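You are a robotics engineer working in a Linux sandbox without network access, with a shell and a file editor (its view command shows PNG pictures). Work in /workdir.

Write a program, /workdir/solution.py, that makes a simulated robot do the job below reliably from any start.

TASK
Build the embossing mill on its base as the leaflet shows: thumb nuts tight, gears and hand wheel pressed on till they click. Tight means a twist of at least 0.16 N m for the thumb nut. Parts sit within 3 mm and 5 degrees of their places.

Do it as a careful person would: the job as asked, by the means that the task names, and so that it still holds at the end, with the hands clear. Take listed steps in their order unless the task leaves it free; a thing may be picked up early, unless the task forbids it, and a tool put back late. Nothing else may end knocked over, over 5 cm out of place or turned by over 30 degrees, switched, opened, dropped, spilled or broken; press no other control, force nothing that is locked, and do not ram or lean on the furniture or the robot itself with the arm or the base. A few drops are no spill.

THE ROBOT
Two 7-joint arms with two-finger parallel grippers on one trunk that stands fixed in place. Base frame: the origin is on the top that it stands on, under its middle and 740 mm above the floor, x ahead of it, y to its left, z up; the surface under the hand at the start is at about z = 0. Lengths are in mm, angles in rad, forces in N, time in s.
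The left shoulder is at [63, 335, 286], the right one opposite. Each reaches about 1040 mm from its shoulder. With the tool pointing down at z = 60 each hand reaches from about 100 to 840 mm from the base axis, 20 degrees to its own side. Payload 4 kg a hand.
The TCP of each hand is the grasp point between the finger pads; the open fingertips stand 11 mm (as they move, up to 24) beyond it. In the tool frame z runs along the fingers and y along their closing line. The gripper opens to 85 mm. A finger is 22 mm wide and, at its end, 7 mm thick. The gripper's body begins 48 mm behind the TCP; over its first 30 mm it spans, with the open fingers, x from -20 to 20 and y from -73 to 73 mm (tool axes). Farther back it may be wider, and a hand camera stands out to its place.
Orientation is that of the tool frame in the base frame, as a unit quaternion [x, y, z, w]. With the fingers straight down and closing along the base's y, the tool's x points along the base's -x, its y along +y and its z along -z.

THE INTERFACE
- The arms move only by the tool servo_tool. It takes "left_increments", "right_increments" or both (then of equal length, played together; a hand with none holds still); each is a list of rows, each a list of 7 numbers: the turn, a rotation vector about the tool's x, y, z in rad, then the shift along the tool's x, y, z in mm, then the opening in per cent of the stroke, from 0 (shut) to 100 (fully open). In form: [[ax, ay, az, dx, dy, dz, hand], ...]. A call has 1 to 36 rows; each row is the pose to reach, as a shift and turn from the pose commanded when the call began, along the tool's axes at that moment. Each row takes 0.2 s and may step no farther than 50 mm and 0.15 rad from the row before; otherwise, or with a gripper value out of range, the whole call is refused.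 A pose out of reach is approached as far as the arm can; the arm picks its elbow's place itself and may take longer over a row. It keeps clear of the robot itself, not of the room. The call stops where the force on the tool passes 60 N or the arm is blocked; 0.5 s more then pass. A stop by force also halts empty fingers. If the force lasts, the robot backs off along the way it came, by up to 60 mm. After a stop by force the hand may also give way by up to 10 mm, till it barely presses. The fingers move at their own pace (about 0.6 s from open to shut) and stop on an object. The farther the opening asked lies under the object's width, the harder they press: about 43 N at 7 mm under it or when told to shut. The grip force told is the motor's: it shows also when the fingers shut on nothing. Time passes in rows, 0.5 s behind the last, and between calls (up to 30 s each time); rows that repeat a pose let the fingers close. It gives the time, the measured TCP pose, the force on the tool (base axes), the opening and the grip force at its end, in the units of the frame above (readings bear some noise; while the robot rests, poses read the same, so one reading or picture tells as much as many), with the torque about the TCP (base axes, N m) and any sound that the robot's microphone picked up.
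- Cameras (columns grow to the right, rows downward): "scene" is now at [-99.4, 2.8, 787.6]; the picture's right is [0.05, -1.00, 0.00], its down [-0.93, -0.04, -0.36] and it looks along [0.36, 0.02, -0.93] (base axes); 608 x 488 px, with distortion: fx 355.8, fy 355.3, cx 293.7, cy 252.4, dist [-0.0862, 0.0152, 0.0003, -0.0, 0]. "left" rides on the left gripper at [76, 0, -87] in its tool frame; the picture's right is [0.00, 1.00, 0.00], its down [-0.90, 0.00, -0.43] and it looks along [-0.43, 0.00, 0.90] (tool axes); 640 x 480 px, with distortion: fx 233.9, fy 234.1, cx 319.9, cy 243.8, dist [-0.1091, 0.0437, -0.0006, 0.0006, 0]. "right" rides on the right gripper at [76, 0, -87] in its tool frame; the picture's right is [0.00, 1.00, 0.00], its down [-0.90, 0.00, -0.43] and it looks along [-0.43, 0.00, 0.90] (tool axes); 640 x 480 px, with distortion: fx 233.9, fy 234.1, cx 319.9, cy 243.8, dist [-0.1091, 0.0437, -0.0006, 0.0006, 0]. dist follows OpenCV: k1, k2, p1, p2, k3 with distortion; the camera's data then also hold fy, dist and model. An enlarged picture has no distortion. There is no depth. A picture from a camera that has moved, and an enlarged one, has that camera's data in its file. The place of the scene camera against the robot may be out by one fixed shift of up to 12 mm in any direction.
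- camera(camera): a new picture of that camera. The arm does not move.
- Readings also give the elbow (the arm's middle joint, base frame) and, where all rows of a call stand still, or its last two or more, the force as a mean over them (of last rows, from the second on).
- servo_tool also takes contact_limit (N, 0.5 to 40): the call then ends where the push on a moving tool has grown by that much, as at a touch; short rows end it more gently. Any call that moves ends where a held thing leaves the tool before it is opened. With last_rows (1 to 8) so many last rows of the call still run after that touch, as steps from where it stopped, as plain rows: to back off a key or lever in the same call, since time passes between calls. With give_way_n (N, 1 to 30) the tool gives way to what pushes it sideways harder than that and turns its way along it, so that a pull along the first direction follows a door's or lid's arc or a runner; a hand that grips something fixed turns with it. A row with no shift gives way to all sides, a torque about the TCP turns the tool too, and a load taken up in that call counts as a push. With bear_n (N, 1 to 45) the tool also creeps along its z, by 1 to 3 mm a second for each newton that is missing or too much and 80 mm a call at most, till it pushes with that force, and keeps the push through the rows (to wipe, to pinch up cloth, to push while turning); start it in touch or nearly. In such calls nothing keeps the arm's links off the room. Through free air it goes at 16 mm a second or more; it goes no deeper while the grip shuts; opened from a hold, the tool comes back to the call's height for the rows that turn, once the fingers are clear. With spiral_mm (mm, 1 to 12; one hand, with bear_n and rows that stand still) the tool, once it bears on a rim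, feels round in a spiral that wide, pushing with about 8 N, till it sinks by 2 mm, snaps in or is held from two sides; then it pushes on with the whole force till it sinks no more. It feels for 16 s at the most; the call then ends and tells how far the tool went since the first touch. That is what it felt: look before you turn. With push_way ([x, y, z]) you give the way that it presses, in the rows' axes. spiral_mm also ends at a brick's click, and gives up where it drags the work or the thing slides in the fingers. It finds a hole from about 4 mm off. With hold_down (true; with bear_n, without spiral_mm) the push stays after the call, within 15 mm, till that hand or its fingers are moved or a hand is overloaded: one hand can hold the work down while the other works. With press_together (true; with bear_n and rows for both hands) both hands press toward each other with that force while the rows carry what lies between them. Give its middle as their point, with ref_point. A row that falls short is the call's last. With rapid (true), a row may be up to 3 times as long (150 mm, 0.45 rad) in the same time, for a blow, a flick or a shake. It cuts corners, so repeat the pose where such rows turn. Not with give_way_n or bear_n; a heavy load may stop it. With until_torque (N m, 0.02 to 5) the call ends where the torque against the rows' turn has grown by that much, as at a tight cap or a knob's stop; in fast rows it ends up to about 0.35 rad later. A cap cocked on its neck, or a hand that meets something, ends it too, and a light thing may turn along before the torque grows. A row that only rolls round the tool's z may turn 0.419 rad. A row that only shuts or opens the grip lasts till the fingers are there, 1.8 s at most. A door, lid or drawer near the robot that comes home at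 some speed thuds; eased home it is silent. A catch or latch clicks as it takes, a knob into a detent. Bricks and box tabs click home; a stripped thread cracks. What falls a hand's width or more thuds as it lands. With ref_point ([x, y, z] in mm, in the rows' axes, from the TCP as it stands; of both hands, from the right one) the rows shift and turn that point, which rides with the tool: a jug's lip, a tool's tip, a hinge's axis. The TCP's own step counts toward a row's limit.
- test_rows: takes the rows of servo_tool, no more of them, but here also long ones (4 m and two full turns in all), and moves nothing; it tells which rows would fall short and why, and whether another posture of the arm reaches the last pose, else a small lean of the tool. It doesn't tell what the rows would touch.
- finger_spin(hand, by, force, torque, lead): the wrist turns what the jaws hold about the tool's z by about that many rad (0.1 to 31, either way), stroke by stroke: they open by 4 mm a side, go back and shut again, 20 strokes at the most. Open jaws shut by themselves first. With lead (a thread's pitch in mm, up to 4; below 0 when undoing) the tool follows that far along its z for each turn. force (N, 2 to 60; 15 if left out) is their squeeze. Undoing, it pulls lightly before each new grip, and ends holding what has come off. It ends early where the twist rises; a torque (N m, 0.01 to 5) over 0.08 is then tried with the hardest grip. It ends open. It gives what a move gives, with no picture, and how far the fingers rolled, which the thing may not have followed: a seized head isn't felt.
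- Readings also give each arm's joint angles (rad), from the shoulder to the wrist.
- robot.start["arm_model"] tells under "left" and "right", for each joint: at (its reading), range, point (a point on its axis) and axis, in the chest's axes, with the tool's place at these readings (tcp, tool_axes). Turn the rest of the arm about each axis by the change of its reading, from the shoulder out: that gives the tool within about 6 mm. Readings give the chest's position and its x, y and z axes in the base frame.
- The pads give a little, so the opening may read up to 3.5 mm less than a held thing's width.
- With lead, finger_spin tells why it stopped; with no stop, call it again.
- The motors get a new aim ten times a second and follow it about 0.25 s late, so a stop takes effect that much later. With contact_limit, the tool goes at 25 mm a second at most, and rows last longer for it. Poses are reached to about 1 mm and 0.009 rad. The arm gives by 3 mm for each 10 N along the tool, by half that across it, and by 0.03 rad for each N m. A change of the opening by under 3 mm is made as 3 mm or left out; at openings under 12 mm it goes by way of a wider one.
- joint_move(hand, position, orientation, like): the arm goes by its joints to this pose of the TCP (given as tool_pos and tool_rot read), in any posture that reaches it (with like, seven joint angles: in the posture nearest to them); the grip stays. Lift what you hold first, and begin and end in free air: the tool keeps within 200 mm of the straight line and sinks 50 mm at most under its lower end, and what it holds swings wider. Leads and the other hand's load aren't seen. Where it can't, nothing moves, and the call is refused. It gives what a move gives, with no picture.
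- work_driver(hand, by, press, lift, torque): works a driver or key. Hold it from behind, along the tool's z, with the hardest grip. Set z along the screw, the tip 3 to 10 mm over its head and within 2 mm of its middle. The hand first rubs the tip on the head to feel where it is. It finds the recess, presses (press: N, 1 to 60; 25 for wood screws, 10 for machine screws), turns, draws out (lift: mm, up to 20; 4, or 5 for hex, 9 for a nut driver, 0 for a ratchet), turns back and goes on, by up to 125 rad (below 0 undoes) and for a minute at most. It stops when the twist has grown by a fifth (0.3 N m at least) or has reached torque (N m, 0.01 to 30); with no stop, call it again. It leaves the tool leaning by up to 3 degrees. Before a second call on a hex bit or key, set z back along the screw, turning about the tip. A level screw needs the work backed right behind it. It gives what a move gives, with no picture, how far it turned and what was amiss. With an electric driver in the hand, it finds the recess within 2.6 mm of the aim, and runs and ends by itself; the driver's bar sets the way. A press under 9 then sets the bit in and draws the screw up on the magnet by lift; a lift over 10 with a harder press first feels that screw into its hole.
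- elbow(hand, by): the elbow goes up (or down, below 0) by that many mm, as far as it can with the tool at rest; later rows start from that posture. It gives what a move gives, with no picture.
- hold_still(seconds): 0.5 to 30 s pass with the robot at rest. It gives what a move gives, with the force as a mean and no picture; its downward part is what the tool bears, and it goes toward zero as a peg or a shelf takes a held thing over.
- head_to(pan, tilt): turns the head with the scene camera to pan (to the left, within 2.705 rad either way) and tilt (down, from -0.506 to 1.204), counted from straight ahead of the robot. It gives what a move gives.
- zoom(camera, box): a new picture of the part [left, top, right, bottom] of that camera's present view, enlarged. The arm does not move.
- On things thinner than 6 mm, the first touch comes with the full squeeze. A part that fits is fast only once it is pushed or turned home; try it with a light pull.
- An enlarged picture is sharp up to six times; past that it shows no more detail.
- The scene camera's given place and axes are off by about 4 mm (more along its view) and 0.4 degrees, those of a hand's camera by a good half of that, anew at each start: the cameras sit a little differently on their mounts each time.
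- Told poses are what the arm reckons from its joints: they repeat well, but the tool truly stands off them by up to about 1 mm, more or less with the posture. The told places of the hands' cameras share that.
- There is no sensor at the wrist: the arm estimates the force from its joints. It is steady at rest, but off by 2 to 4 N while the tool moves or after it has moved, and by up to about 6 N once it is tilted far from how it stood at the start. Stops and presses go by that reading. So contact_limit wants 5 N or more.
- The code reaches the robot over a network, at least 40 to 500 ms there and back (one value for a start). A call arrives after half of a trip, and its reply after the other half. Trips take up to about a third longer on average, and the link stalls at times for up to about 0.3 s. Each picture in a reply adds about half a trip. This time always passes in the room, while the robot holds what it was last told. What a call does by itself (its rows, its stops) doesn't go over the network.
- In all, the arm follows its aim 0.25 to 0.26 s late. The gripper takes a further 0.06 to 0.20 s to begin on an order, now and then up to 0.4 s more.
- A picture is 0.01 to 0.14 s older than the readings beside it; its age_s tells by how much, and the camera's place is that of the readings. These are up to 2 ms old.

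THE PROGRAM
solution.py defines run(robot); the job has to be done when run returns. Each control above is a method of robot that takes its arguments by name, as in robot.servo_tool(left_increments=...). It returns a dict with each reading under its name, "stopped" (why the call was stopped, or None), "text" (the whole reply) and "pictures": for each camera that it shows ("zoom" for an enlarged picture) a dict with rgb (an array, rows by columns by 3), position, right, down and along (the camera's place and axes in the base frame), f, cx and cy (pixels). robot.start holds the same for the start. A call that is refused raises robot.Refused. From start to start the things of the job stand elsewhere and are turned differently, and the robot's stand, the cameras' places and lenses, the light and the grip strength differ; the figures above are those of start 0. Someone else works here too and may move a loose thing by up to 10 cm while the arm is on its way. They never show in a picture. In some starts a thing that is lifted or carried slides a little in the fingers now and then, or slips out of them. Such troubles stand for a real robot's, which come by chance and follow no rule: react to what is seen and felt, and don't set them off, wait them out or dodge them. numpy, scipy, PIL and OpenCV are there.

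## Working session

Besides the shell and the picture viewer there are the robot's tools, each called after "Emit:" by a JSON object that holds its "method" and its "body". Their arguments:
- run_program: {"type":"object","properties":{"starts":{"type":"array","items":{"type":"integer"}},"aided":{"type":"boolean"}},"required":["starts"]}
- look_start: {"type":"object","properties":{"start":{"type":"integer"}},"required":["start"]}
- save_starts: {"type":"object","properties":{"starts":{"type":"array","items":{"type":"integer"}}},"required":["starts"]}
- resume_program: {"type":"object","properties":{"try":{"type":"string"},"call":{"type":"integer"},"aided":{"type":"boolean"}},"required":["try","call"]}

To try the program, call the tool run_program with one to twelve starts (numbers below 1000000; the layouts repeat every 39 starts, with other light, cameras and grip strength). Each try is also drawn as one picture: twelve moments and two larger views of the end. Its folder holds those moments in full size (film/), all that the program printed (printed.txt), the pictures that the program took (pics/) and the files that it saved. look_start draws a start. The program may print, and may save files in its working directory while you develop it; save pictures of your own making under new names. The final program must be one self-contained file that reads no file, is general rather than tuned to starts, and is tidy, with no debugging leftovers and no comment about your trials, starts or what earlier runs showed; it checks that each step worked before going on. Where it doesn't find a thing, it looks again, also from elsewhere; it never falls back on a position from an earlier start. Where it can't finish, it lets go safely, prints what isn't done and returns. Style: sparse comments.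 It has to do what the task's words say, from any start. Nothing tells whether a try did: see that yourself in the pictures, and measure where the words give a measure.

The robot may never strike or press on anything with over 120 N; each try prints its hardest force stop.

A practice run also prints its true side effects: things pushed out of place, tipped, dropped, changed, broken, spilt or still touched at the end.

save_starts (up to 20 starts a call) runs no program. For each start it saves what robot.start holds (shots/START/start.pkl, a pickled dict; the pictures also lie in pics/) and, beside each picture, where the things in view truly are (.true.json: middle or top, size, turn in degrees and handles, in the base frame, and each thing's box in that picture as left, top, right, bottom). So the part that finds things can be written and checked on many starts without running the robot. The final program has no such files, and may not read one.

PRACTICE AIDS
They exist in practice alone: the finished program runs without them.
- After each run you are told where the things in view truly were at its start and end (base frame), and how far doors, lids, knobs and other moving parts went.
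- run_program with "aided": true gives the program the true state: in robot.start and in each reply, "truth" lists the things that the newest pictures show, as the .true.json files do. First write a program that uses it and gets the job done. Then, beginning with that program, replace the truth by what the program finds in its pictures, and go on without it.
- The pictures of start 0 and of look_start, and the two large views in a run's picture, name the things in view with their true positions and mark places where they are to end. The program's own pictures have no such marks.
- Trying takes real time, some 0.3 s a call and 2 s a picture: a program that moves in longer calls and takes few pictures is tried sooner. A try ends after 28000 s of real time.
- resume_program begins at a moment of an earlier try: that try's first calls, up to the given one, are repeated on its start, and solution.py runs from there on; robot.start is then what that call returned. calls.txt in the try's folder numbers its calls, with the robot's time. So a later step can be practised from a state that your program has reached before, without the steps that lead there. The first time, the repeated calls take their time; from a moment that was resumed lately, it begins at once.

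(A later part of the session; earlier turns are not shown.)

```bash
cd /workdir && ls && wc -l src/*.py && cat dev/cfg.txt
```

```text
__pycache__
bak
dev
pics
runs
shots
solution.py
src
start0
view
    80 src/00_head.py
   150 src/10_shapes.py
   117 src/20_vision.py
   171 src/30_parts.py
   138 src/40_detect.py
    51 src/45_stereo.py
   162 src/50_arm.py
   254 src/60_world.py
   317 src/70_motion.py
   156 src/80_plan.py
   262 src/85_fit.py
   390 src/90_job.py
  2248 total
dict(drop=0, cap=260, tcap=2400, total=8400)
```

```bash
cd /workdir && cat src/85_fit.py
```

```text
# ---------------------------------------------------------------- seating a part

class Fitting:
    """Slides the held part onto its seat; heights count from there, along the way it comes in."""

    def __init__(self, plan, seat):
        self.plan, self.seat, self.arm, self.thing, self.kind = plan, seat, plan.arm, plan.thing, plan.thing.kind
        self.world, self.place, self.felt = plan.arm.world, plan.arm.world.mill @ seat, np.inf

    @property
    def axis(self):
        return self.place[:3, 2]

    @property
    def height(self):
        return (inv(self.place) @ self.arm.tool @ self.arm.held @ inv(self.plan.twin))[2, 3]

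    def tool_at(self, height):
        return self.place @ shift(0, 0, height) @ self.plan.twin @ inv(self.arm.held)

    def sight_seat(self):
        """The seat as this hand sees it from here, which takes out the arm's own small errors."""
        view = self.arm.look(carry(self.world.mill, BASE.shape.corners), mill=False)
        others = self.world.built[1:] + [self.thing.body]
        mill = fit_pose([view], BASE.shape, self.world.mill, [1, 1, 0.7, 0.002, 0.002, 0.004], [2.5, 2, 1.5, 1, 0.6], others=others)
        self.place = mill @ self.seat

    def advance(self, target, slack, step, force):
        """Goes down to the target, feeling round for the way where the part stands on an edge above the slack."""
        for feel in (True, True, False):
            if self.height > target + 1:
                free = self.height > self.kind.entry + 1
                goal = self.tool_at(target) if free else shift(self.axis * (target - self.height)) @ self.arm.tool
                self.arm.straight(*[self.tool_at(self.kind.entry + 0.5)] * bool(free), goal, step=step, contact_limit=force)
            if self.height < slack:
                return True
            if feel:
                self.arm.press(-self.axis, 9, spiral_mm=3)
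        return False

    def enter(self):
        end, slack = self.plan.release + 0.4, max(self.plan.release, self.kind.drop) + 2.5
        first = max(end, self.kind.entry - 20)
        return self.advance(first, max(first + 2.5, slack), 4, 8) and self.advance(end, slack, 45, 15)

    def withdraw(self):
        return self.axis * (self.kind.entry + HOVER - self.height)

    def offset(self):
        """How far from its seat the part is seen to be."""
        shape, thing, found = self.kind.shape, self.thing, []
        view = self.arm.look(thing.surround(1.4), mill=False)
        others, seated = [body for body in self.world.built if body[1] is not thing.pose], self.place @ self.plan.twin
        for height in (0, 4, 9, 15):
            pose = fit_pose([view], shape, shift(self.axis * height) @ seated, [1, 1, 2, 0.02, 0.02, 0.01], [2.5, 2, 1.5, 1, 0.6], self.place, others)
            found.append((edge_score(view, shape, pose, others)[0] - 0.04 * (height > 0), pose))
        score, pose = max(found, key=lambda f: f[0])
        return score, inv(self.place) @ pose @ inv(self.plan.twin)

    def seen_within(self, height):
        score, offset = self.offset()
        return score > 0.48 and norm(offset[:2, 3]) < 3 and -5 < offset[2, 3] < height

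    def landed(self):
        """Whether a part that has left the fingers over its seat has slid on by itself."""
        tool, entry = self.arm.tool, self.kind.entry
        if self.height < entry - 6 and apart(tool, self.tool_at(self.height)) < 6:
            return True
        return apart(tool, self.tool_at(entry)) < 40 and self.seen_within(THREAD + 4)

    def adapt(self):
        """Fits the plan to how the part really sits in the fingers."""
        plan, grasp, drop = self.plan, self.plan.grasp._replace(pose=inv(self.arm.held)), self.kind.drop + 3
        if apart(grasp.pose, plan.grasp.pose) > 2.5 or angle(grasp.pose, plan.grasp.pose) > 0.05:
            planner, twins = Planner(self.arm, self.thing), [T for T in self.kind.twins if angle(T, plan.twin) < 0.4]
            cost, _, twin, release = planner.placing(grasp, planner.places(grasp, [plan.seat], twins, drop), self.kind.entry, drop)
            if cost == np.inf:
                raise Trouble(f'the {self.kind.name} has slid too far in the fingers')
            self.plan = plan._replace(grasp=grasp, twin=twin, release=release)

    def insert(self):
        arm, kind = self.arm, self.kind
        self.adapt()
        arm.travel(self.tool_at(kind.entry + HOVER), [self.tool_at(self.plan.release)])
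        for _ in range(3):
            arm.sight_load()
            self.adapt()
            self.sight_seat()
            arm.straight(self.tool_at(kind.entry + HOVER), self.tool_at(kind.entry + 5), settle=1)
            if self.enter():
                return
            arm.straight(shift(self.withdraw()) @ arm.tool, settle=1)
        raise Trouble(f'the {kind.name} does not go onto its seat')

    def pushes(self):
        """Openings and tool poses that bring the fingertips near the middle of the part's face, as the tool is turned and otherwise."""
        arm, shape = self.arm, self.kind.shape
        face = shape.solids[0].hi[2] if self.kind.round else shape.box.hi[2]
        others = [self.place @ turn(Z * roll) @ turn(Y * (pi + tilt)) for roll in spaced(0, 2 * pi, 0.4) for tilt in (0, 0.4, -0.4, 0.75, -0.75)]
        for T in [arm.tool] + sorted((T for T in others if T[2, 2] < 0.05), key=lambda T: angle(T, arm.tool) + T[:3, 2] @ self.axis):
            turned, found, obstacles = frame(T[:3, :3]), [], arm.obstacles()
            for gap, x, y in itertools.product((16, 24, 0), (0, 3, -3, 6, -6), (0, 3, -3, 6, -6)):
                tips = carry(turned, [(side, 0, fingertip(gap)) for side in (-11, 11)])
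                leading = np.average(tips, 0, np.exp(-tips @ self.axis))
                aside = np.cross(self.axis, np.cross(carry(turned, (x, y, 0)), self.axis))
                pose = shift(carry(self.place, (face + 3.5) * Z) - leading + aside) @ turned
                room = min(sweep_room(hand_shape(gap).skin, [shift(self.axis * h) @ pose for h in (0, 6, 12, 20, 28)], obstacles, 5))
                if room > 1:
                    found.append((np.hypot(x, y) / 3 + 3 * max(2.2 - room, 0) + 0.02 * abs(gap - 16), gap, pose))
            for _, gap, pose in sorted(found, key=lambda f: f[0])[:4:2]:
                clear = shift(self.axis * (max(shape.box.hi[2], self.kind.entry) - 6)) @ pose
                if angle(T, arm.tool) < 0.05 or len(arm.options(clear, [pose], obstacles)[0]):
                    yield gap, clear, pose

    def push(self, gap, clear, pose):
        arm = self.arm

        def back():
            return shift(self.axis * max((clear - arm.tool)[:3, 3] @ self.axis, 0)) @ arm.tool

        if angle(arm.tool, pose) < 0.05:
            arm.straight(back(), clear)
            arm.grip(gap)
        else:
            arm.travel(clear, [pose], gap)
        arm.straight(shift(self.axis * -2) @ pose, step=5, contact_limit=7)
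        self.bear()
        self.felt = distances(carry(arm.tool, hand_shape(gap).skin), [(self.kind.shape, self.place @ self.plan.twin)], 20).min()
        for _ in range(3):
            if arm.straight(back(), settle=1, contact_limit=20):
                break

    def bear(self):
        self.arm.press(-self.axis, 10)

    def home(self):
        """Whether the part was felt or is seen on its seat."""
        return abs(self.felt) < 2.3 or (not 0 < self.felt < 8 and self.seen_within(2.8))

    def stays(self):
        """Whether a part that is not found to be home had better be left as it is, like one that the posts run through."""
        return bool(self.kind.shape.cuts)

    def finish(self):
        self.arm.let_go(self.withdraw())
        if self.home():
            return True
        for push in itertools.islice(self.pushes(), 4):
            with excused():
                self.push(*push)
            if self.home():
                return True
        return False

    def run(self):
        try:
            self.insert()
        except Slipped:
            if not self.landed():
                raise
        self.thing.seat = self.seat
        self.thing.pose = self.world.mill @ self.seat @ self.plan.twin
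        self.arm.load = None
        if self.finish():
            return True
        if self.stays():
            return False
        self.thing.seat = None
        raise Trouble(f'the {self.kind.name} is not on its seat')


class Screwing(Fitting):
    tight = False

    def enter(self):
        """A nut that is on its post stops where the thread begins."""
        return self.advance(1.5, THREAD + 3, 3, 6) and self.height > THREAD / 2

    @property
    def square(self):
        """Whether the fingers hold the nut so that they can spin it."""
        grasp = inv(self.arm.held)
        tips = carry(grasp, fingertip(self.arm.gap) * Z)
        return self.arm.gap > self.plan.grasp.width - 4 and grasp[2, 2] < -0.9993 and norm(tips[:2]) < 3 and 3 < tips[2] < 11

    def take_square(self):
        width, found = self.plan.grasp.width, []
        grasp = Grasp(0, shift(0, 0, NUT.bare + fingertip(width)) @ upright(0), width)
        for arm in (self.arm, self.arm.other):
            planner = Planner(arm, self.thing)
            cost, _, twin, _ = planner.placing(grasp, planner.places(grasp, [self.plan.seat], NUT.twins, 0), NUT.entry, 0)
            found.append((cost + 2 * arm.parked, arm, twin))
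        cost, arm, twin = min(found, key=lambda f: f[0])
        if cost == np.inf:
            raise Trouble('no hand can spin the nut')
        self.arm, self.plan, arm.held = arm, self.plan._replace(grasp=grasp, twin=twin), inv(grasp.pose)
        arm.other.park()
        arm.travel(self.tool_at(NUT.entry + HOVER), [self.tool_at(0)], width + 12)
        self.sight_seat()
        arm.straight(self.tool_at(NUT.entry + HOVER), self.tool_at(THREAD), contact_limit=9)
        arm.grip(width - 11)

    def spin(self, by):
        """Turns the nut on; tells whether it met the twist."""
        reply = self.arm.link('finger_spin', hand=self.arm.side, by=by, lead=PITCH, torque=TWIST)
        self.arm.opening = self.arm.gap
        return 'twist' in str(reply['stopped'])

    def screw(self):
        self.arm.press(-self.axis, 5)
        self.tight = any(self.spin(4 * pi) and self.spin(pi / 2) for _ in range(7))
        self.arm.straight(shift(self.withdraw()) @ self.arm.tool, settle=1)

    def home(self):
        return self.tight and super().home()

    def stays(self):
        return self.tight or self.seen_within(THREAD + 4)

    def finish(self):
        if self.square:
            self.screw()
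        else:
            self.arm.let_go(self.withdraw())
        for _ in range(3):
            if self.home():
                return True
            if not self.stays():
                break
            with excused():
                self.take_square()
                self.screw()
        return self.home()


class Clicking(Fitting):
    """The grip only slides the part on; the fingertips then push on its face till it clicks."""

    def __init__(self, plan, seat):
        super().__init__(plan, seat)
        self.clicks = self.arm.link.clicks

    def enter(self):
        return self.advance(0, 5, 4, 8)

    def home(self):
        return self.arm.link.clicks > self.clicks

    def stays(self):
        return self.felt > -4

    def bear(self):
        for force in (24, 35, 45):
            if not self.home():
                self.arm.press(-self.axis, force)
        if not self.home():
            self.arm.straight(shift(self.axis * -3) @ self.arm.tool, step=0.5, settle=2, contact_limit=10)


FITTINGS = {NUT: Screwing, YELLOW_GEAR: Clicking, BLUE_GEAR: Clicking, WHEEL: Clicking}
```

```bash
cd /workdir && cat src/90_job.py
```

```text
# ---------------------------------------------------------------- the job

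class Job:
    def __init__(self, robot):
        self.link = Link(robot)
        self.world = World(robot.start['head pan, tilt'][0])
        self.head = Camera(self.link, 'scene')
        self.arms = left, right = [Arm(self.link, side, self.world) for side in ('left', 'right')]
        left.other, right.other = right, left
        self.fresh, self.doubts = [], []

    def overview(self, points=None, furnished=True):
        blockers = self.world.mast + [body for arm in self.arms for body in arm.bodies()]
        return self.head.view(points, blockers + (self.world.furniture + self.world.built) * furnished)

    def use(self, arm):
        arm.other.park()
        return arm

    def circle(self, arm, offset):
        """Pictures of the bare base from all round."""
        mill = self.world.mill
        bearing = np.arctan2(*(mill[:3, 3] - arm.chain.shoulder)[1::-1]) + pi
        way = 1 if (arm.q[6] * arm.chain.sign[6] > 0) else -1
        for yaw, tilt, distance in ((-2.3, 0, 330), (-0.8, 0.3, 270), (0.8, -0.2, 290), (2.3, 0.15, 260)):
            try:
                arm.travel(arm.viewpoint(carry(mill, 40 * Z), upright(bearing + way * yaw + offset, tilt), distance))
            except Trouble:
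                continue
            yield arm.look(carry(mill, BASE.shape.corners * 1.1), mill=False)

    def calibrate(self, arm):
        """Fits the hand camera's true seat, and the base, to that hand's pictures."""
        views = []
        for offset in (0.0, 0.4, -0.4):
            views += self.circle(arm, offset)
            found = hand_eye(views, self.world.mill)
            if found:
                arm.camera.correction, self.world.mill = found
                for view in views:
                    view.pose = view.told @ arm.camera.correction
                return views
        raise Trouble(f'the base does not fit the pictures of the {arm.side} hand')

    def find_base(self):
        """The base as the head or else a hand sees it."""
        for look, points in itertools.product([self.overview] + [arm.look for arm in self.arms], (None, round_about(300 * X, 330))):
            pose = self.world.base_shown(look(points, False))
            if pose is not None:
                return pose
        raise Trouble('the base is not to be seen')

    def prepare(self):
        world = self.world
        world.mill = self.find_base()
        close = self.overview(carry(world.mill, BASE.shape.corners * 1.3), False)
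        world.mill = seen = fit_pose([close], BASE.shape, world.mill, [4, 4, 4, 0.005, 0.005, 0.02], [4, 3, 2, 1.5])
        world.face_triangle([close])
        world.find_room(self.overview(furnished=False))
        for arm in reversed(self.arms):
            world.face_triangle(self.calibrate(self.use(arm)))
        self.arms[0].park()
        seen = min((seen @ T for T in HALF_TURN), key=lambda T: norm(rotvec(inv(T) @ world.mill)))
        self.head.correction = inv(close.told) @ world.mill @ inv(seen) @ close.told
        world.find_room(self.overview(furnished=False))
        self.survey()
        rollers = [t.pose for t in world.things if t.kind in (PLAIN_ROLLER, PATTERNED_ROLLER)]
        if len(rollers) == 2 and norm(rollers[0][:3, 3] - rollers[1][:3, 3]) < 90:
            middle = (rollers[0][:2, 3] + rollers[1][:2, 3]) / 2
            world.furniture.append((CRADLE, frame(rollers[0][:3, :3], (*middle, 0))))

    def survey(self):
        world = self.world
        (front, right), (back, left) = world.bench
        patches = [carry(world.mill, (x, y, 0)) for x in spaced(front, back, 400) for y in spaced(right, left, 400)]
        views = [self.overview(round_about(p, 270)) for p in patches]
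        world.update(views, world.mill[:3, 3], 1000)
        return views

    def inspect(self, arm, place, radius):
        view = arm.look(round_about(place, radius))
        self.fresh = self.world.update([view], place, radius)
        return view

    def scan(self, place, kind):
        """Brings a hand over the place and looks for parts that lie any way; returns its widest view, if it got there."""
        self.world.upset.add(kind)
        if arm := self.peer(place):
            view, views = self.inspect(arm, place, 230), arm.look_round(round_about(place, 170))
            if len(views) > 2:
                self.fresh += self.world.trace(views, kind, place, 200)
            return view

    def revisit(self, thing):
        self.world.forget(thing)
        self.scan(thing.middle, thing.kind)

    def confirm(self, arm, thing):
        """Looks for a thing from where the hand is: at its place, then round about and lying otherwise, then from farther off."""
        def others(least):
            return sum(t.score > least for t in self.world.known(thing.kind) if t is not thing)

        known, well_seen = others(0), others(1.15)
        self.inspect(arm, thing.middle, 120)
        if others(1.15) <= well_seen:
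            self.world.upset.add(thing.kind)
            self.inspect(arm, thing.middle, 230)
        self.world.forget(thing)
        if others(0) <= known and not any(t.kind is thing.kind and norm(t.middle - thing.middle) < 30 for t in self.fresh):
            self.revisit(thing)

    def cheapest(self, things, *target):
        best = None
        for thorough in (False, True):
            for arm, thing in itertools.product(sorted(self.arms, key=lambda a: a.parked), sorted(things, key=lambda t: t not in self.fresh)):
                # Parts close to the mill go first, since they get harder to reach as it grows.
                aside = np.clip(distances(thing.points, self.world.built[:1], 50).min(), 10, 50) / 25
                extra = 0.6 * arm.parked + 1.2 * (arm.parked or thing not in self.fresh) + 2 * max(1.3 - thing.score, 0) + aside
                plan = Planner(arm, thing, thorough).plan(*target, bound=best.cost - extra if best else np.inf)
                best = plan._replace(cost=plan.cost + extra) if plan else best
            if best:
                return best

    def seating(self, things, seats):
        kind = things[0].kind
        return self.cheapest(things, [self.world.mill @ seat for seat in seats], kind.twins, kind.entry, kind.drop)

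    def laying(self, thing, rest, places):
        return self.cheapest([thing], places, thing.kind.laid(rest), 20, 0)

    def discomfort(self, spots, thing):
        """How ill places on the bench suit the hands for taking the thing from there."""
        obstacles = self.world.obstacles(thing) + [arm.chain.column() for arm in self.arms]
        low, high = (distances(spots * (1, 1, 0) + z * Z, obstacles, 250) - thing.kind.shape.radius for z in (10, 100))
        near, far = np.sort([norm(spots[:, :2] - arm.chain.shoulder[:2], axis=1) for arm in self.arms], 0)
        cost = np.maximum(70 - low, 0) / 10 + np.maximum(150 - high, 0) / 40 + np.maximum(np.abs(near - 420) - 100, 0) / 25
        return cost + np.clip(far - 560, 0, 150) / 300 + 100 * ~self.world.over_bench(spots, 90)

    def clearings(self, thing):
        """Two open places on the bench, handy for the arms, as frames turned all round."""
        spots = np.array([(x, y, 0) for x in range(150, 600, 25) for y in range(-500, 501, 25)], float)
        way = norm((spots - thing.middle)[:, :2], axis=1)
        cost = self.discomfort(spots, thing) + way / 400 + (way < 40)
        first = spots[cost.argmin()]
        second = spots[np.argmin(cost + 100 * (norm(spots - first, axis=1) < 150))]
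        return [shift(spot) @ T for spot in (first, second) for T in rolls(Z, 8)]

    def leads_on(self, plan, seats):
        """Whether the thing, laid as planned, could be brought to a seat or turned nearer to upright."""
        thing, pose = plan.thing, plan.thing.pose
        thing.pose = plan.seat @ plan.twin
        rest = thing.kind.rest_of(thing.pose)
        onward = self.seating([thing], seats) or (rest and self.laying(thing, min(rest - 1, 1), self.clearings(thing)))
        thing.pose = pose
        return bool(onward)

    def regrasp(self, thing, seats):
        now = thing.kind.rest_of(thing.pose)
        for rest in sorted({0, min(now, 1), now}):
            places = self.clearings(thing)
            while len(places) > 10 and (plan := self.laying(thing, rest, places)):
                if self.leads_on(plan, seats):
                    return plan
                places = [place for place in places if place is not plan.seat]

    def hemmed_in(self, kind):
        """The parts of a kind that lie so near the mill that no hand could take them once the steps before theirs are done."""
        world, now = self.world, self.world.things
        earlier = dict(itertools.takewhile(lambda step: step[0] is not kind, STEPS))
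        near = [t for t in world.known(kind) if distances(t.points, world.built[:1], 80).min() < 80]
        world.things = [t for t in now if t.kind not in earlier] + [Thing(k, world.mill @ seat) for k in earlier for seat in earlier[k]]
        planners = {thing: [Planner(arm, thing) for arm in self.arms] for thing in near}
        world.things = now
        return [t for t in near if all(p.pick(grasp)[0] == np.inf for grasp in grasps(kind, t.pose, False) for p in planners[t])]

    def choose(self, kind, seats):
        """A plan that brings a part of this kind to one of the seats or, failing that, to a better place on the bench."""
        if not seats:
            return next(filter(None, (self.laying(thing, 0, self.clearings(thing)) for thing in self.hemmed_in(kind))), None), None
        things = sorted(self.world.known(kind), key=lambda t: t not in self.fresh)
        plan = self.seating(things, seats)
        if plan:
            return plan, min(seats, key=lambda s: norm(self.world.mill @ s - plan.seat))
        return next(filter(None, (self.regrasp(thing, seats) for thing in things)), None), None

    def shove(self, thing):
        """Pushes a thing that no hand can take to a more open place."""
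        moves = np.array([length * T[:3, 0] for length in (40, 80, 120) for T in rolls(Z, 16)])
        planners = [Planner(arm, thing) for arm in self.arms]
        for move in moves[np.argsort(self.discomfort(thing.middle + moves, thing) + norm(moves, axis=1) / 200)]:
            sweeps = [sweep for planner in planners for sweep in planner.sweeps(unit(move), norm(move))]
            for _, arm, start, end in sorted(sweeps, key=lambda s: s[0])[:2]:
                try:
                    self.use(arm).travel(shift(0, 0, LOOK_HEIGHT) @ start, [start, end], 0)
                except Trouble:
                    continue
                if arm.straight(start, contact_limit=9):
                    arm.straight(end, contact_limit=15)
                    thing.pose = shift((arm.tool - start)[:3, 3]) @ thing.pose
                arm.straight(*[shift(h * Z - 4 * unit(move)) @ arm.tool for h in (1, LOOK_HEIGHT)])
                return self.revisit(thing)
        raise Hopeless(f'no hand can take the {thing.kind.name}')

    def search(self, kind, last_seen, count=1):
        """Looks for a missing part from the head, then with the hands: on the mill, where the head cannot see, everywhere."""
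        world = self.world
        world.upset.add(kind)
        for arm in self.arms:
            arm.park()
        spots = world.spots(35, 30)
        spots = spots[distances(spots, world.furniture + world.mast + [a.chain.column() for a in self.arms] + world.built[:1], 20) > 15]
        before, shown = world.known(kind), np.any([view.shows(spots) for view in self.survey()], 0)
        for thing in world.known(kind):
            if all(norm(t.middle - thing.middle) > 15 for t in before):
                self.revisit(thing)
        if len(world.known(kind)) < count:
            self.scan(carry(world.mill, 70 * Z), kind)
        near, likely = norm(spots[:, None] - spots, axis=2), np.exp(-norm(spots - last_seen, axis=1) / 200)
        for unseen in ((near[~shown] < 45).any(0) | (likely > 0.4), np.ones(len(spots), bool)):
            while unseen.any() and len(world.known(kind)) < count:
                best = np.argmax(unseen * ((near < 130) @ (unseen * likely)))
                if view := self.scan(spots[best], kind):
                    unseen &= ~(view.shows(spots) & (near[best] < 150))
                unseen &= near[best] > 60
        if not world.known(kind):
            raise Hopeless(f'no {kind.name} is to be found')

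    def peer(self, place):
        """Brings a hand's camera to where it sees the place; returns that arm, if there is one."""
        blockers = self.world.mast + self.world.furniture + self.world.built + [arm.chain.column() for arm in self.arms]
        around, found = round_about(place, 35), []
        for arm, tilt, yaw in itertools.product(self.arms, (0, -0.3, -0.6), spaced(-pi, pi, 0.7)):
            pose = arm.viewpoint(place, upright(yaw, tilt), 320)
            costs = arm.options(pose, [], arm.obstacles(whole=False))[1]
            eye = carry(pose, arm.camera.mount[:3, 3])
            hidden = np.any([shape.hides(carry(inv(T), around), carry(inv(T), eye), 0) for shape, T in blockers], 0).mean()
            if len(costs) and hidden < 0.7 and arm.room([shift(0, 0, h) @ pose for h in range(0, 120, 30)], 85) > 20:
                found.append((costs.min() + 4 * hidden - tilt + 0.6 * arm.parked + 0.15 * angle(arm.tool, pose), arm, pose))
        for _, arm, pose in sorted(found, key=lambda f: f[0])[:5]:
            try:
                self.use(arm).travel(pose, opening=85)
                return arm
            except Trouble:
                continue

    def approach(self, kind, seats):
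        """Brings a hand over a part and looks at it from close by; returns the plan for it, and its seat."""
        self.fresh, last_seen = [], self.world.mill[:3, 3]
        for looks in range(10):
            if seats and not self.world.known(kind):
                self.search(kind, last_seen)
            plan, seat = self.choose(kind, seats)
            if plan is None and not seats:
                return None, None
            if plan is None:
                thing = min(self.world.known(kind), key=lambda t: t not in self.fresh)
                (self.shove if thing in self.fresh else self.revisit)(thing)
                continue
            arm, above, last_seen = plan.arm, shift(0, 0, LOOK_HEIGHT) @ plan.pick, plan.thing.middle
            if plan.thing in self.fresh and apart(arm.tool, above) < 50 and angle(arm.tool, above) < 0.4:
                return plan, seat
            try:
                self.use(arm).travel(above, [plan.pick], plan.opening)
            except Trouble as trouble:
                print(f'{trouble}; trying another way')
                arm.setbacks.append(plan.pick)
                continue
            if plan.thing in self.fresh and looks > 2:
                return plan, seat
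            self.confirm(arm, plan.thing)
        raise (Trouble if seats else Hopeless)(f'the {kind.name} cannot be approached')

    def take(self, plan):
        arm, thing, pick = plan.arm, plan.thing, plan.pick
        above = shift(0, 0, LOOK_HEIGHT) @ pick
        over = thing.kind.height(thing.pose) + 8 - carry(pick, hand_shape(round(plan.opening)).corners)[:, 2].min()
        aside = apart(arm.tool, above) > 4 or angle(arm.tool, above) > 0.05
        arm.straight(*[above] * bool(aside), shift(0, 0, over) @ pick, opening=plan.opening)
        if not arm.straight(pick, contact_limit=9):
            raise Trouble(f'something is in the way of the fingers at the {thing.kind.name}')
        arm.grip(max(plan.grasp.width - 11, 0))
        if abs(arm.gap - plan.grasp.width + 1) > 3.5:
            raise Trouble(f'the fingers did not close on the {thing.kind.name}')
        arm.load, arm.held = thing, inv(plan.grasp.pose)
        if arm.sight_load() < 0.4 and not arm.setbacks:
            arm.load = None
            raise Trouble(f'the {thing.kind.name} is not where the fingers expected it')

    def set_down(self, plan):
        arm, place = plan.arm, plan.seat @ plan.twin
        arm.travel(shift(0, 0, 30) @ place @ inv(arm.held), [place @ inv(arm.held)])
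        arm.sight_load()
        arm.straight(shift(0, 0, 10) @ place @ inv(arm.held))
        arm.straight(shift(0, 0, -1.5) @ place @ inv(arm.held), step=2, contact_limit=6)
        arm.let_go(70 * Z)

    def unload(self, arm):
        """Puts what the hand holds back on the bench."""
        thing = arm.load
        if thing.points[:, 2].min() < 10 and thing.overlap(self.world.built) < 0:
            return arm.let_go(70 * Z)
        arm.sight_load()
        kind, grasp, planner = thing.kind, Grasp(0, inv(arm.held), arm.gap), Planner(arm, thing)
        for rest in sorted(range(len(kind.rests)), key=lambda i: (i > 0, i != kind.rest_of(thing.pose))):
            cost, *where = planner.placing(grasp, planner.places(grasp, self.clearings(thing), kind.laid(rest), 6), 20, 6)
            if cost < np.inf:
                return self.set_down(Plan(cost, arm, thing, grasp, None, None, *where))
        raise Trouble(f'there is no place to put the {kind.name} down')

    def recover(self, plan):
        """Frees the hand after a mishap and looks where the part now is."""
        arm, thing = plan.arm, plan.thing
        if arm.load:
            self.unload(arm)
        elif arm.room([arm.tool], arm.gap) < TRAVEL_ROOM or arm.tool[2, 3] < 90:
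            arm.grip(max(arm.opening, plan.opening))
            arm.straight(shift(0, 0, 70) @ arm.tool, contact_limit=20)
        count = len([t for t in self.world.known(thing.kind) if t is not thing]) + 1
        thing.pose = shift(0, 0, 15 - thing.middle[2]) @ thing.pose
        self.revisit(thing)
        if len(self.world.known(thing.kind)) < count:
            self.search(thing.kind, thing.middle, count)

    def fit(self, kind, seats):
        """Brings one part of the kind onto one of the seats, and tells whether it sits right; without seats, only makes room."""
        plan = None
        for arm in self.arms:
            arm.setbacks = []
        for _ in range(16):
            try:
                if plan:
                    self.recover(plan)
                    plan = None
                plan, seat = self.approach(kind, seats)
                if plan is None:
                    return True
                self.take(plan)
                if seat is not None:
                    return FITTINGS.get(kind, Fitting)(plan, seat).run()
                self.set_down(plan)
                plan = None
            except Trouble as trouble:
                print(f'{trouble}; trying again')
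                if plan and plan.thing.seat is not None:
                    return False
                if plan and not isinstance(trouble, Slipped):
                    plan.arm.setbacks.append(plan.seat @ plan.twin @ plan.grasp.pose if plan.arm.load else plan.pick)
        raise Hopeless(f'the {kind.name} could not be fitted')

    def open_seats(self, seats):
        return [s for s in seats if not any(t.seat is s for t in self.world.things)]

    def make_way(self):
        for kind, _ in STEPS[1:]:
            with contextlib.suppress(Hopeless):
                self.fit(kind, [])

    def build(self):
        self.prepare()
        self.make_way()
        for kind, seats in STEPS:
            for _ in seats:
                if not self.fit(kind, self.open_seats(seats)):
                    self.doubts.append(kind.name)

    def clear_hands(self):
        for arm in self.arms:
            try:
                if arm.load:
                    self.unload(arm)
                arm.park()
            except Trouble as trouble:
                print(trouble)


def run(robot):
    job = Job(robot)
    try:
        job.build()
    except (Trouble, Hopeless) as trouble:
        print(f'Stopped: {trouble}.')
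    job.clear_hands()
    missing = [f'{len(job.open_seats(seats))} x {kind.name}' for kind, seats in STEPS if job.open_seats(seats)]
    for heading, names in (('Not fitted', missing), ('Not found to be fully home', job.doubts)):
        if names:
            print(f'{heading}: {", ".join(names)}.')
    if not missing and not job.doubts:
        print('The mill is built.')
```

```bash
cd /workdir && ls -lt --time-style=full-iso runs | head -20; ls -lt --time-style=full-iso src dev | head -40; cat dev/build.sh; cat dev/steps.py 2>/dev/null | head -120
```

```text
total 476
drwxr-xr-x 4 agent agent 12288 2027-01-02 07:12:30.867832183 +0000 033_start64
drwxr-xr-x 4 agent agent 12288 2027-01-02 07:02:03.879805738 +0000 033_start55
drwxr-xr-x 4 agent agent  4096 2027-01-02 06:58:58.331797911 +0000 033_start60
drwxr-xr-x 4 agent agent  4096 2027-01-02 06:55:41.347789603 +0000 033_start70
drwxr-xr-x 4 agent agent 12288 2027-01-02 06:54:51.239787489 +0000 033_start63
drwxr-xr-x 4 agent agent 12288 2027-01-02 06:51:57.567780164 +0000 033_start42
drwxr-xr-x 4 agent agent  4096 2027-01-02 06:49:13.487773244 +0000 033_start61
drwxr-xr-x 4 agent agent  4096 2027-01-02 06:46:21.211765977 +0000 033_start68
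drwxr-xr-x 4 agent agent  4096 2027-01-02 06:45:59.491765061 +0000 033_start66
drwxr-xr-x 4 agent agent  4096 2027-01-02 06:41:44.207754294 +0000 033_start67
drwxr-xr-x 4 agent agent  4096 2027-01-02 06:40:20.251750753 +0000 033_start62
drwxr-xr-x 4 agent agent  4096 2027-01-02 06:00:17.699649417 +0000 033_start65
drwxr-xr-x 4 agent agent  4096 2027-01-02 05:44:22.159609114 +0000 032_start2
drwxr-xr-x 4 agent agent  4096 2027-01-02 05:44:21.579609089 +0000 032_start0
drwxr-xr-x 4 agent agent 20480 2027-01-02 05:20:39.047549089 +0000 030_start69
drwxr-xr-x 4 agent agent 12288 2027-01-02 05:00:59.047499319 +0000 030_start47
drwxr-xr-x 4 agent agent 12288 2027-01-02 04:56:23.079487679 +0000 030_start53
drwxr-xr-x 4 agent agent  4096 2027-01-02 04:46:56.475463781 +0000 030_start59
drwxr-xr-x 4 agent agent  4096 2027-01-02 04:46:14.695462019 +0000 030_start51
dev:
total 204
-rw-r--r-- 1 agent agent 6846 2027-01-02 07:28:16.218473959 +0000 harness.py
-rw-r--r-- 1 agent agent 5815 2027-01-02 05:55:57.487019442 +0000 dry.py
-rw-r--r-- 1 agent agent 1273 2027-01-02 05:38:16.678361993 +0000 exp.py
-rw-r--r-- 1 agent agent 2709 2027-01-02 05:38:16.675732132 +0000 exp_029.py
-rw-r--r-- 1 agent agent   45 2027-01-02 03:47:38.635313717 +0000 cfg.txt
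-rw-r--r-- 1 agent agent 1289 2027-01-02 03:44:11.204523143 +0000 main_steps.py
-rw-r--r-- 1 agent agent 1471 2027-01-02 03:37:49.189577164 +0000 stv.py
-rw-r--r-- 1 agent agent 2712 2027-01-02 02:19:43.954343115 +0000 load.py
-rw-r--r-- 1 agent agent  609 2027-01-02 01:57:21.603554962 +0000 zm.py
-rw-r--r-- 1 agent agent 1122 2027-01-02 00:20:25.206789296 +0000 hook.py
-rw-r--r-- 1 agent agent 1022 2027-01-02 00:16:24.158779129 +0000 surv.py
-rw-r--r-- 1 agent agent 2065 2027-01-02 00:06:29.542754049 +0000 ups.py
-rw-r--r-- 1 agent agent   44 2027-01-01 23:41:39.926691219 +0000 dry_patch.py
-rwxr-xr-x 1 agent agent  511 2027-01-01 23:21:20.998247450 +0000 l
-rw-r--r-- 1 agent agent 1541 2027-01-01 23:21:20.996137529 +0000 sl.py
-rw-r--r-- 1 agent agent  558 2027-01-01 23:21:20.993890017 +0000 zs.py
-rw-r--r-- 1 agent agent 1801 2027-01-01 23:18:44.182093967 +0000 rol.py
-rwxr-xr-x 1 agent agent 1553 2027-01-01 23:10:08.974611462 +0000 s
-rw-r--r-- 1 agent agent  371 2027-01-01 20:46:03.259638529 +0000 ed.py
-rw-r--r-- 1 agent agent  919 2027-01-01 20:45:43.987361654 +0000 t10.py
-rw-r--r-- 1 agent agent  787 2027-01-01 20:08:50.478152625 +0000 t7.py
-rw-r--r-- 1 agent agent  976 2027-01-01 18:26:09.245892755 +0000 t9.py
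-rw-r--r-- 1 agent agent  791 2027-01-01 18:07:42.816904628 +0000 t8.py
-rw-r--r-- 1 agent agent  180 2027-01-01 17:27:57.573745482 +0000 main_exp.py
-rw-r--r-- 1 agent agent  991 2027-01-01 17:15:26.564375757 +0000 t5.py
-rw-r--r-- 1 agent agent  949 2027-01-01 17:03:47.215026063 +0000 t6.py
-rw-r--r-- 1 agent agent 2012 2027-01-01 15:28:49.766401223 +0000 feas.py
drwxr-xr-x 2 agent agent 4096 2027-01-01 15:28:31.441443226 +0000 worlds
-rw-r--r-- 1 agent agent 1675 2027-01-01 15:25:18.050204742 +0000 mkworlds.py
-rw-r--r-- 1 agent agent  564 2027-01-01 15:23:56.387701573 +0000 t4.py
-rwxr-xr-x 1 agent agent  194 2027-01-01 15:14:56.798782659 +0000 build.sh
-rw-r--r-- 1 agent agent  377 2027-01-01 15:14:56.796886358 +0000 main_survey.py
-rw-r--r-- 1 agent agent 1292 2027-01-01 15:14:56.790511663 +0000 t2.py
-rw-r--r-- 1 agent agent  577 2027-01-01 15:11:02.613398989 +0000 t3.py
-rw-r--r-- 1 agent agent  457 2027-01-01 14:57:44.296043566 +0000 t1.py
-rw-r--r-- 1 agent agent 2429 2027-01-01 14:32:29.713301434 +0000 dims4.py
-rw-r--r-- 1 agent agent 2034 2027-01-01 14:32:10.342082007 +0000 dims3.py
-rw-r--r-- 1 agent agent 1120 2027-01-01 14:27:58.403010247 +0000 dims2.py
#!/bin/bash
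cd /workdir
if [ -z "$1" ]; then cat src/*.py > solution.py; else cat src/*.py dev/harness.py dev/main_$1.py > solution.py; fi
python3 -m py_compile solution.py && wc -l solution.py
```

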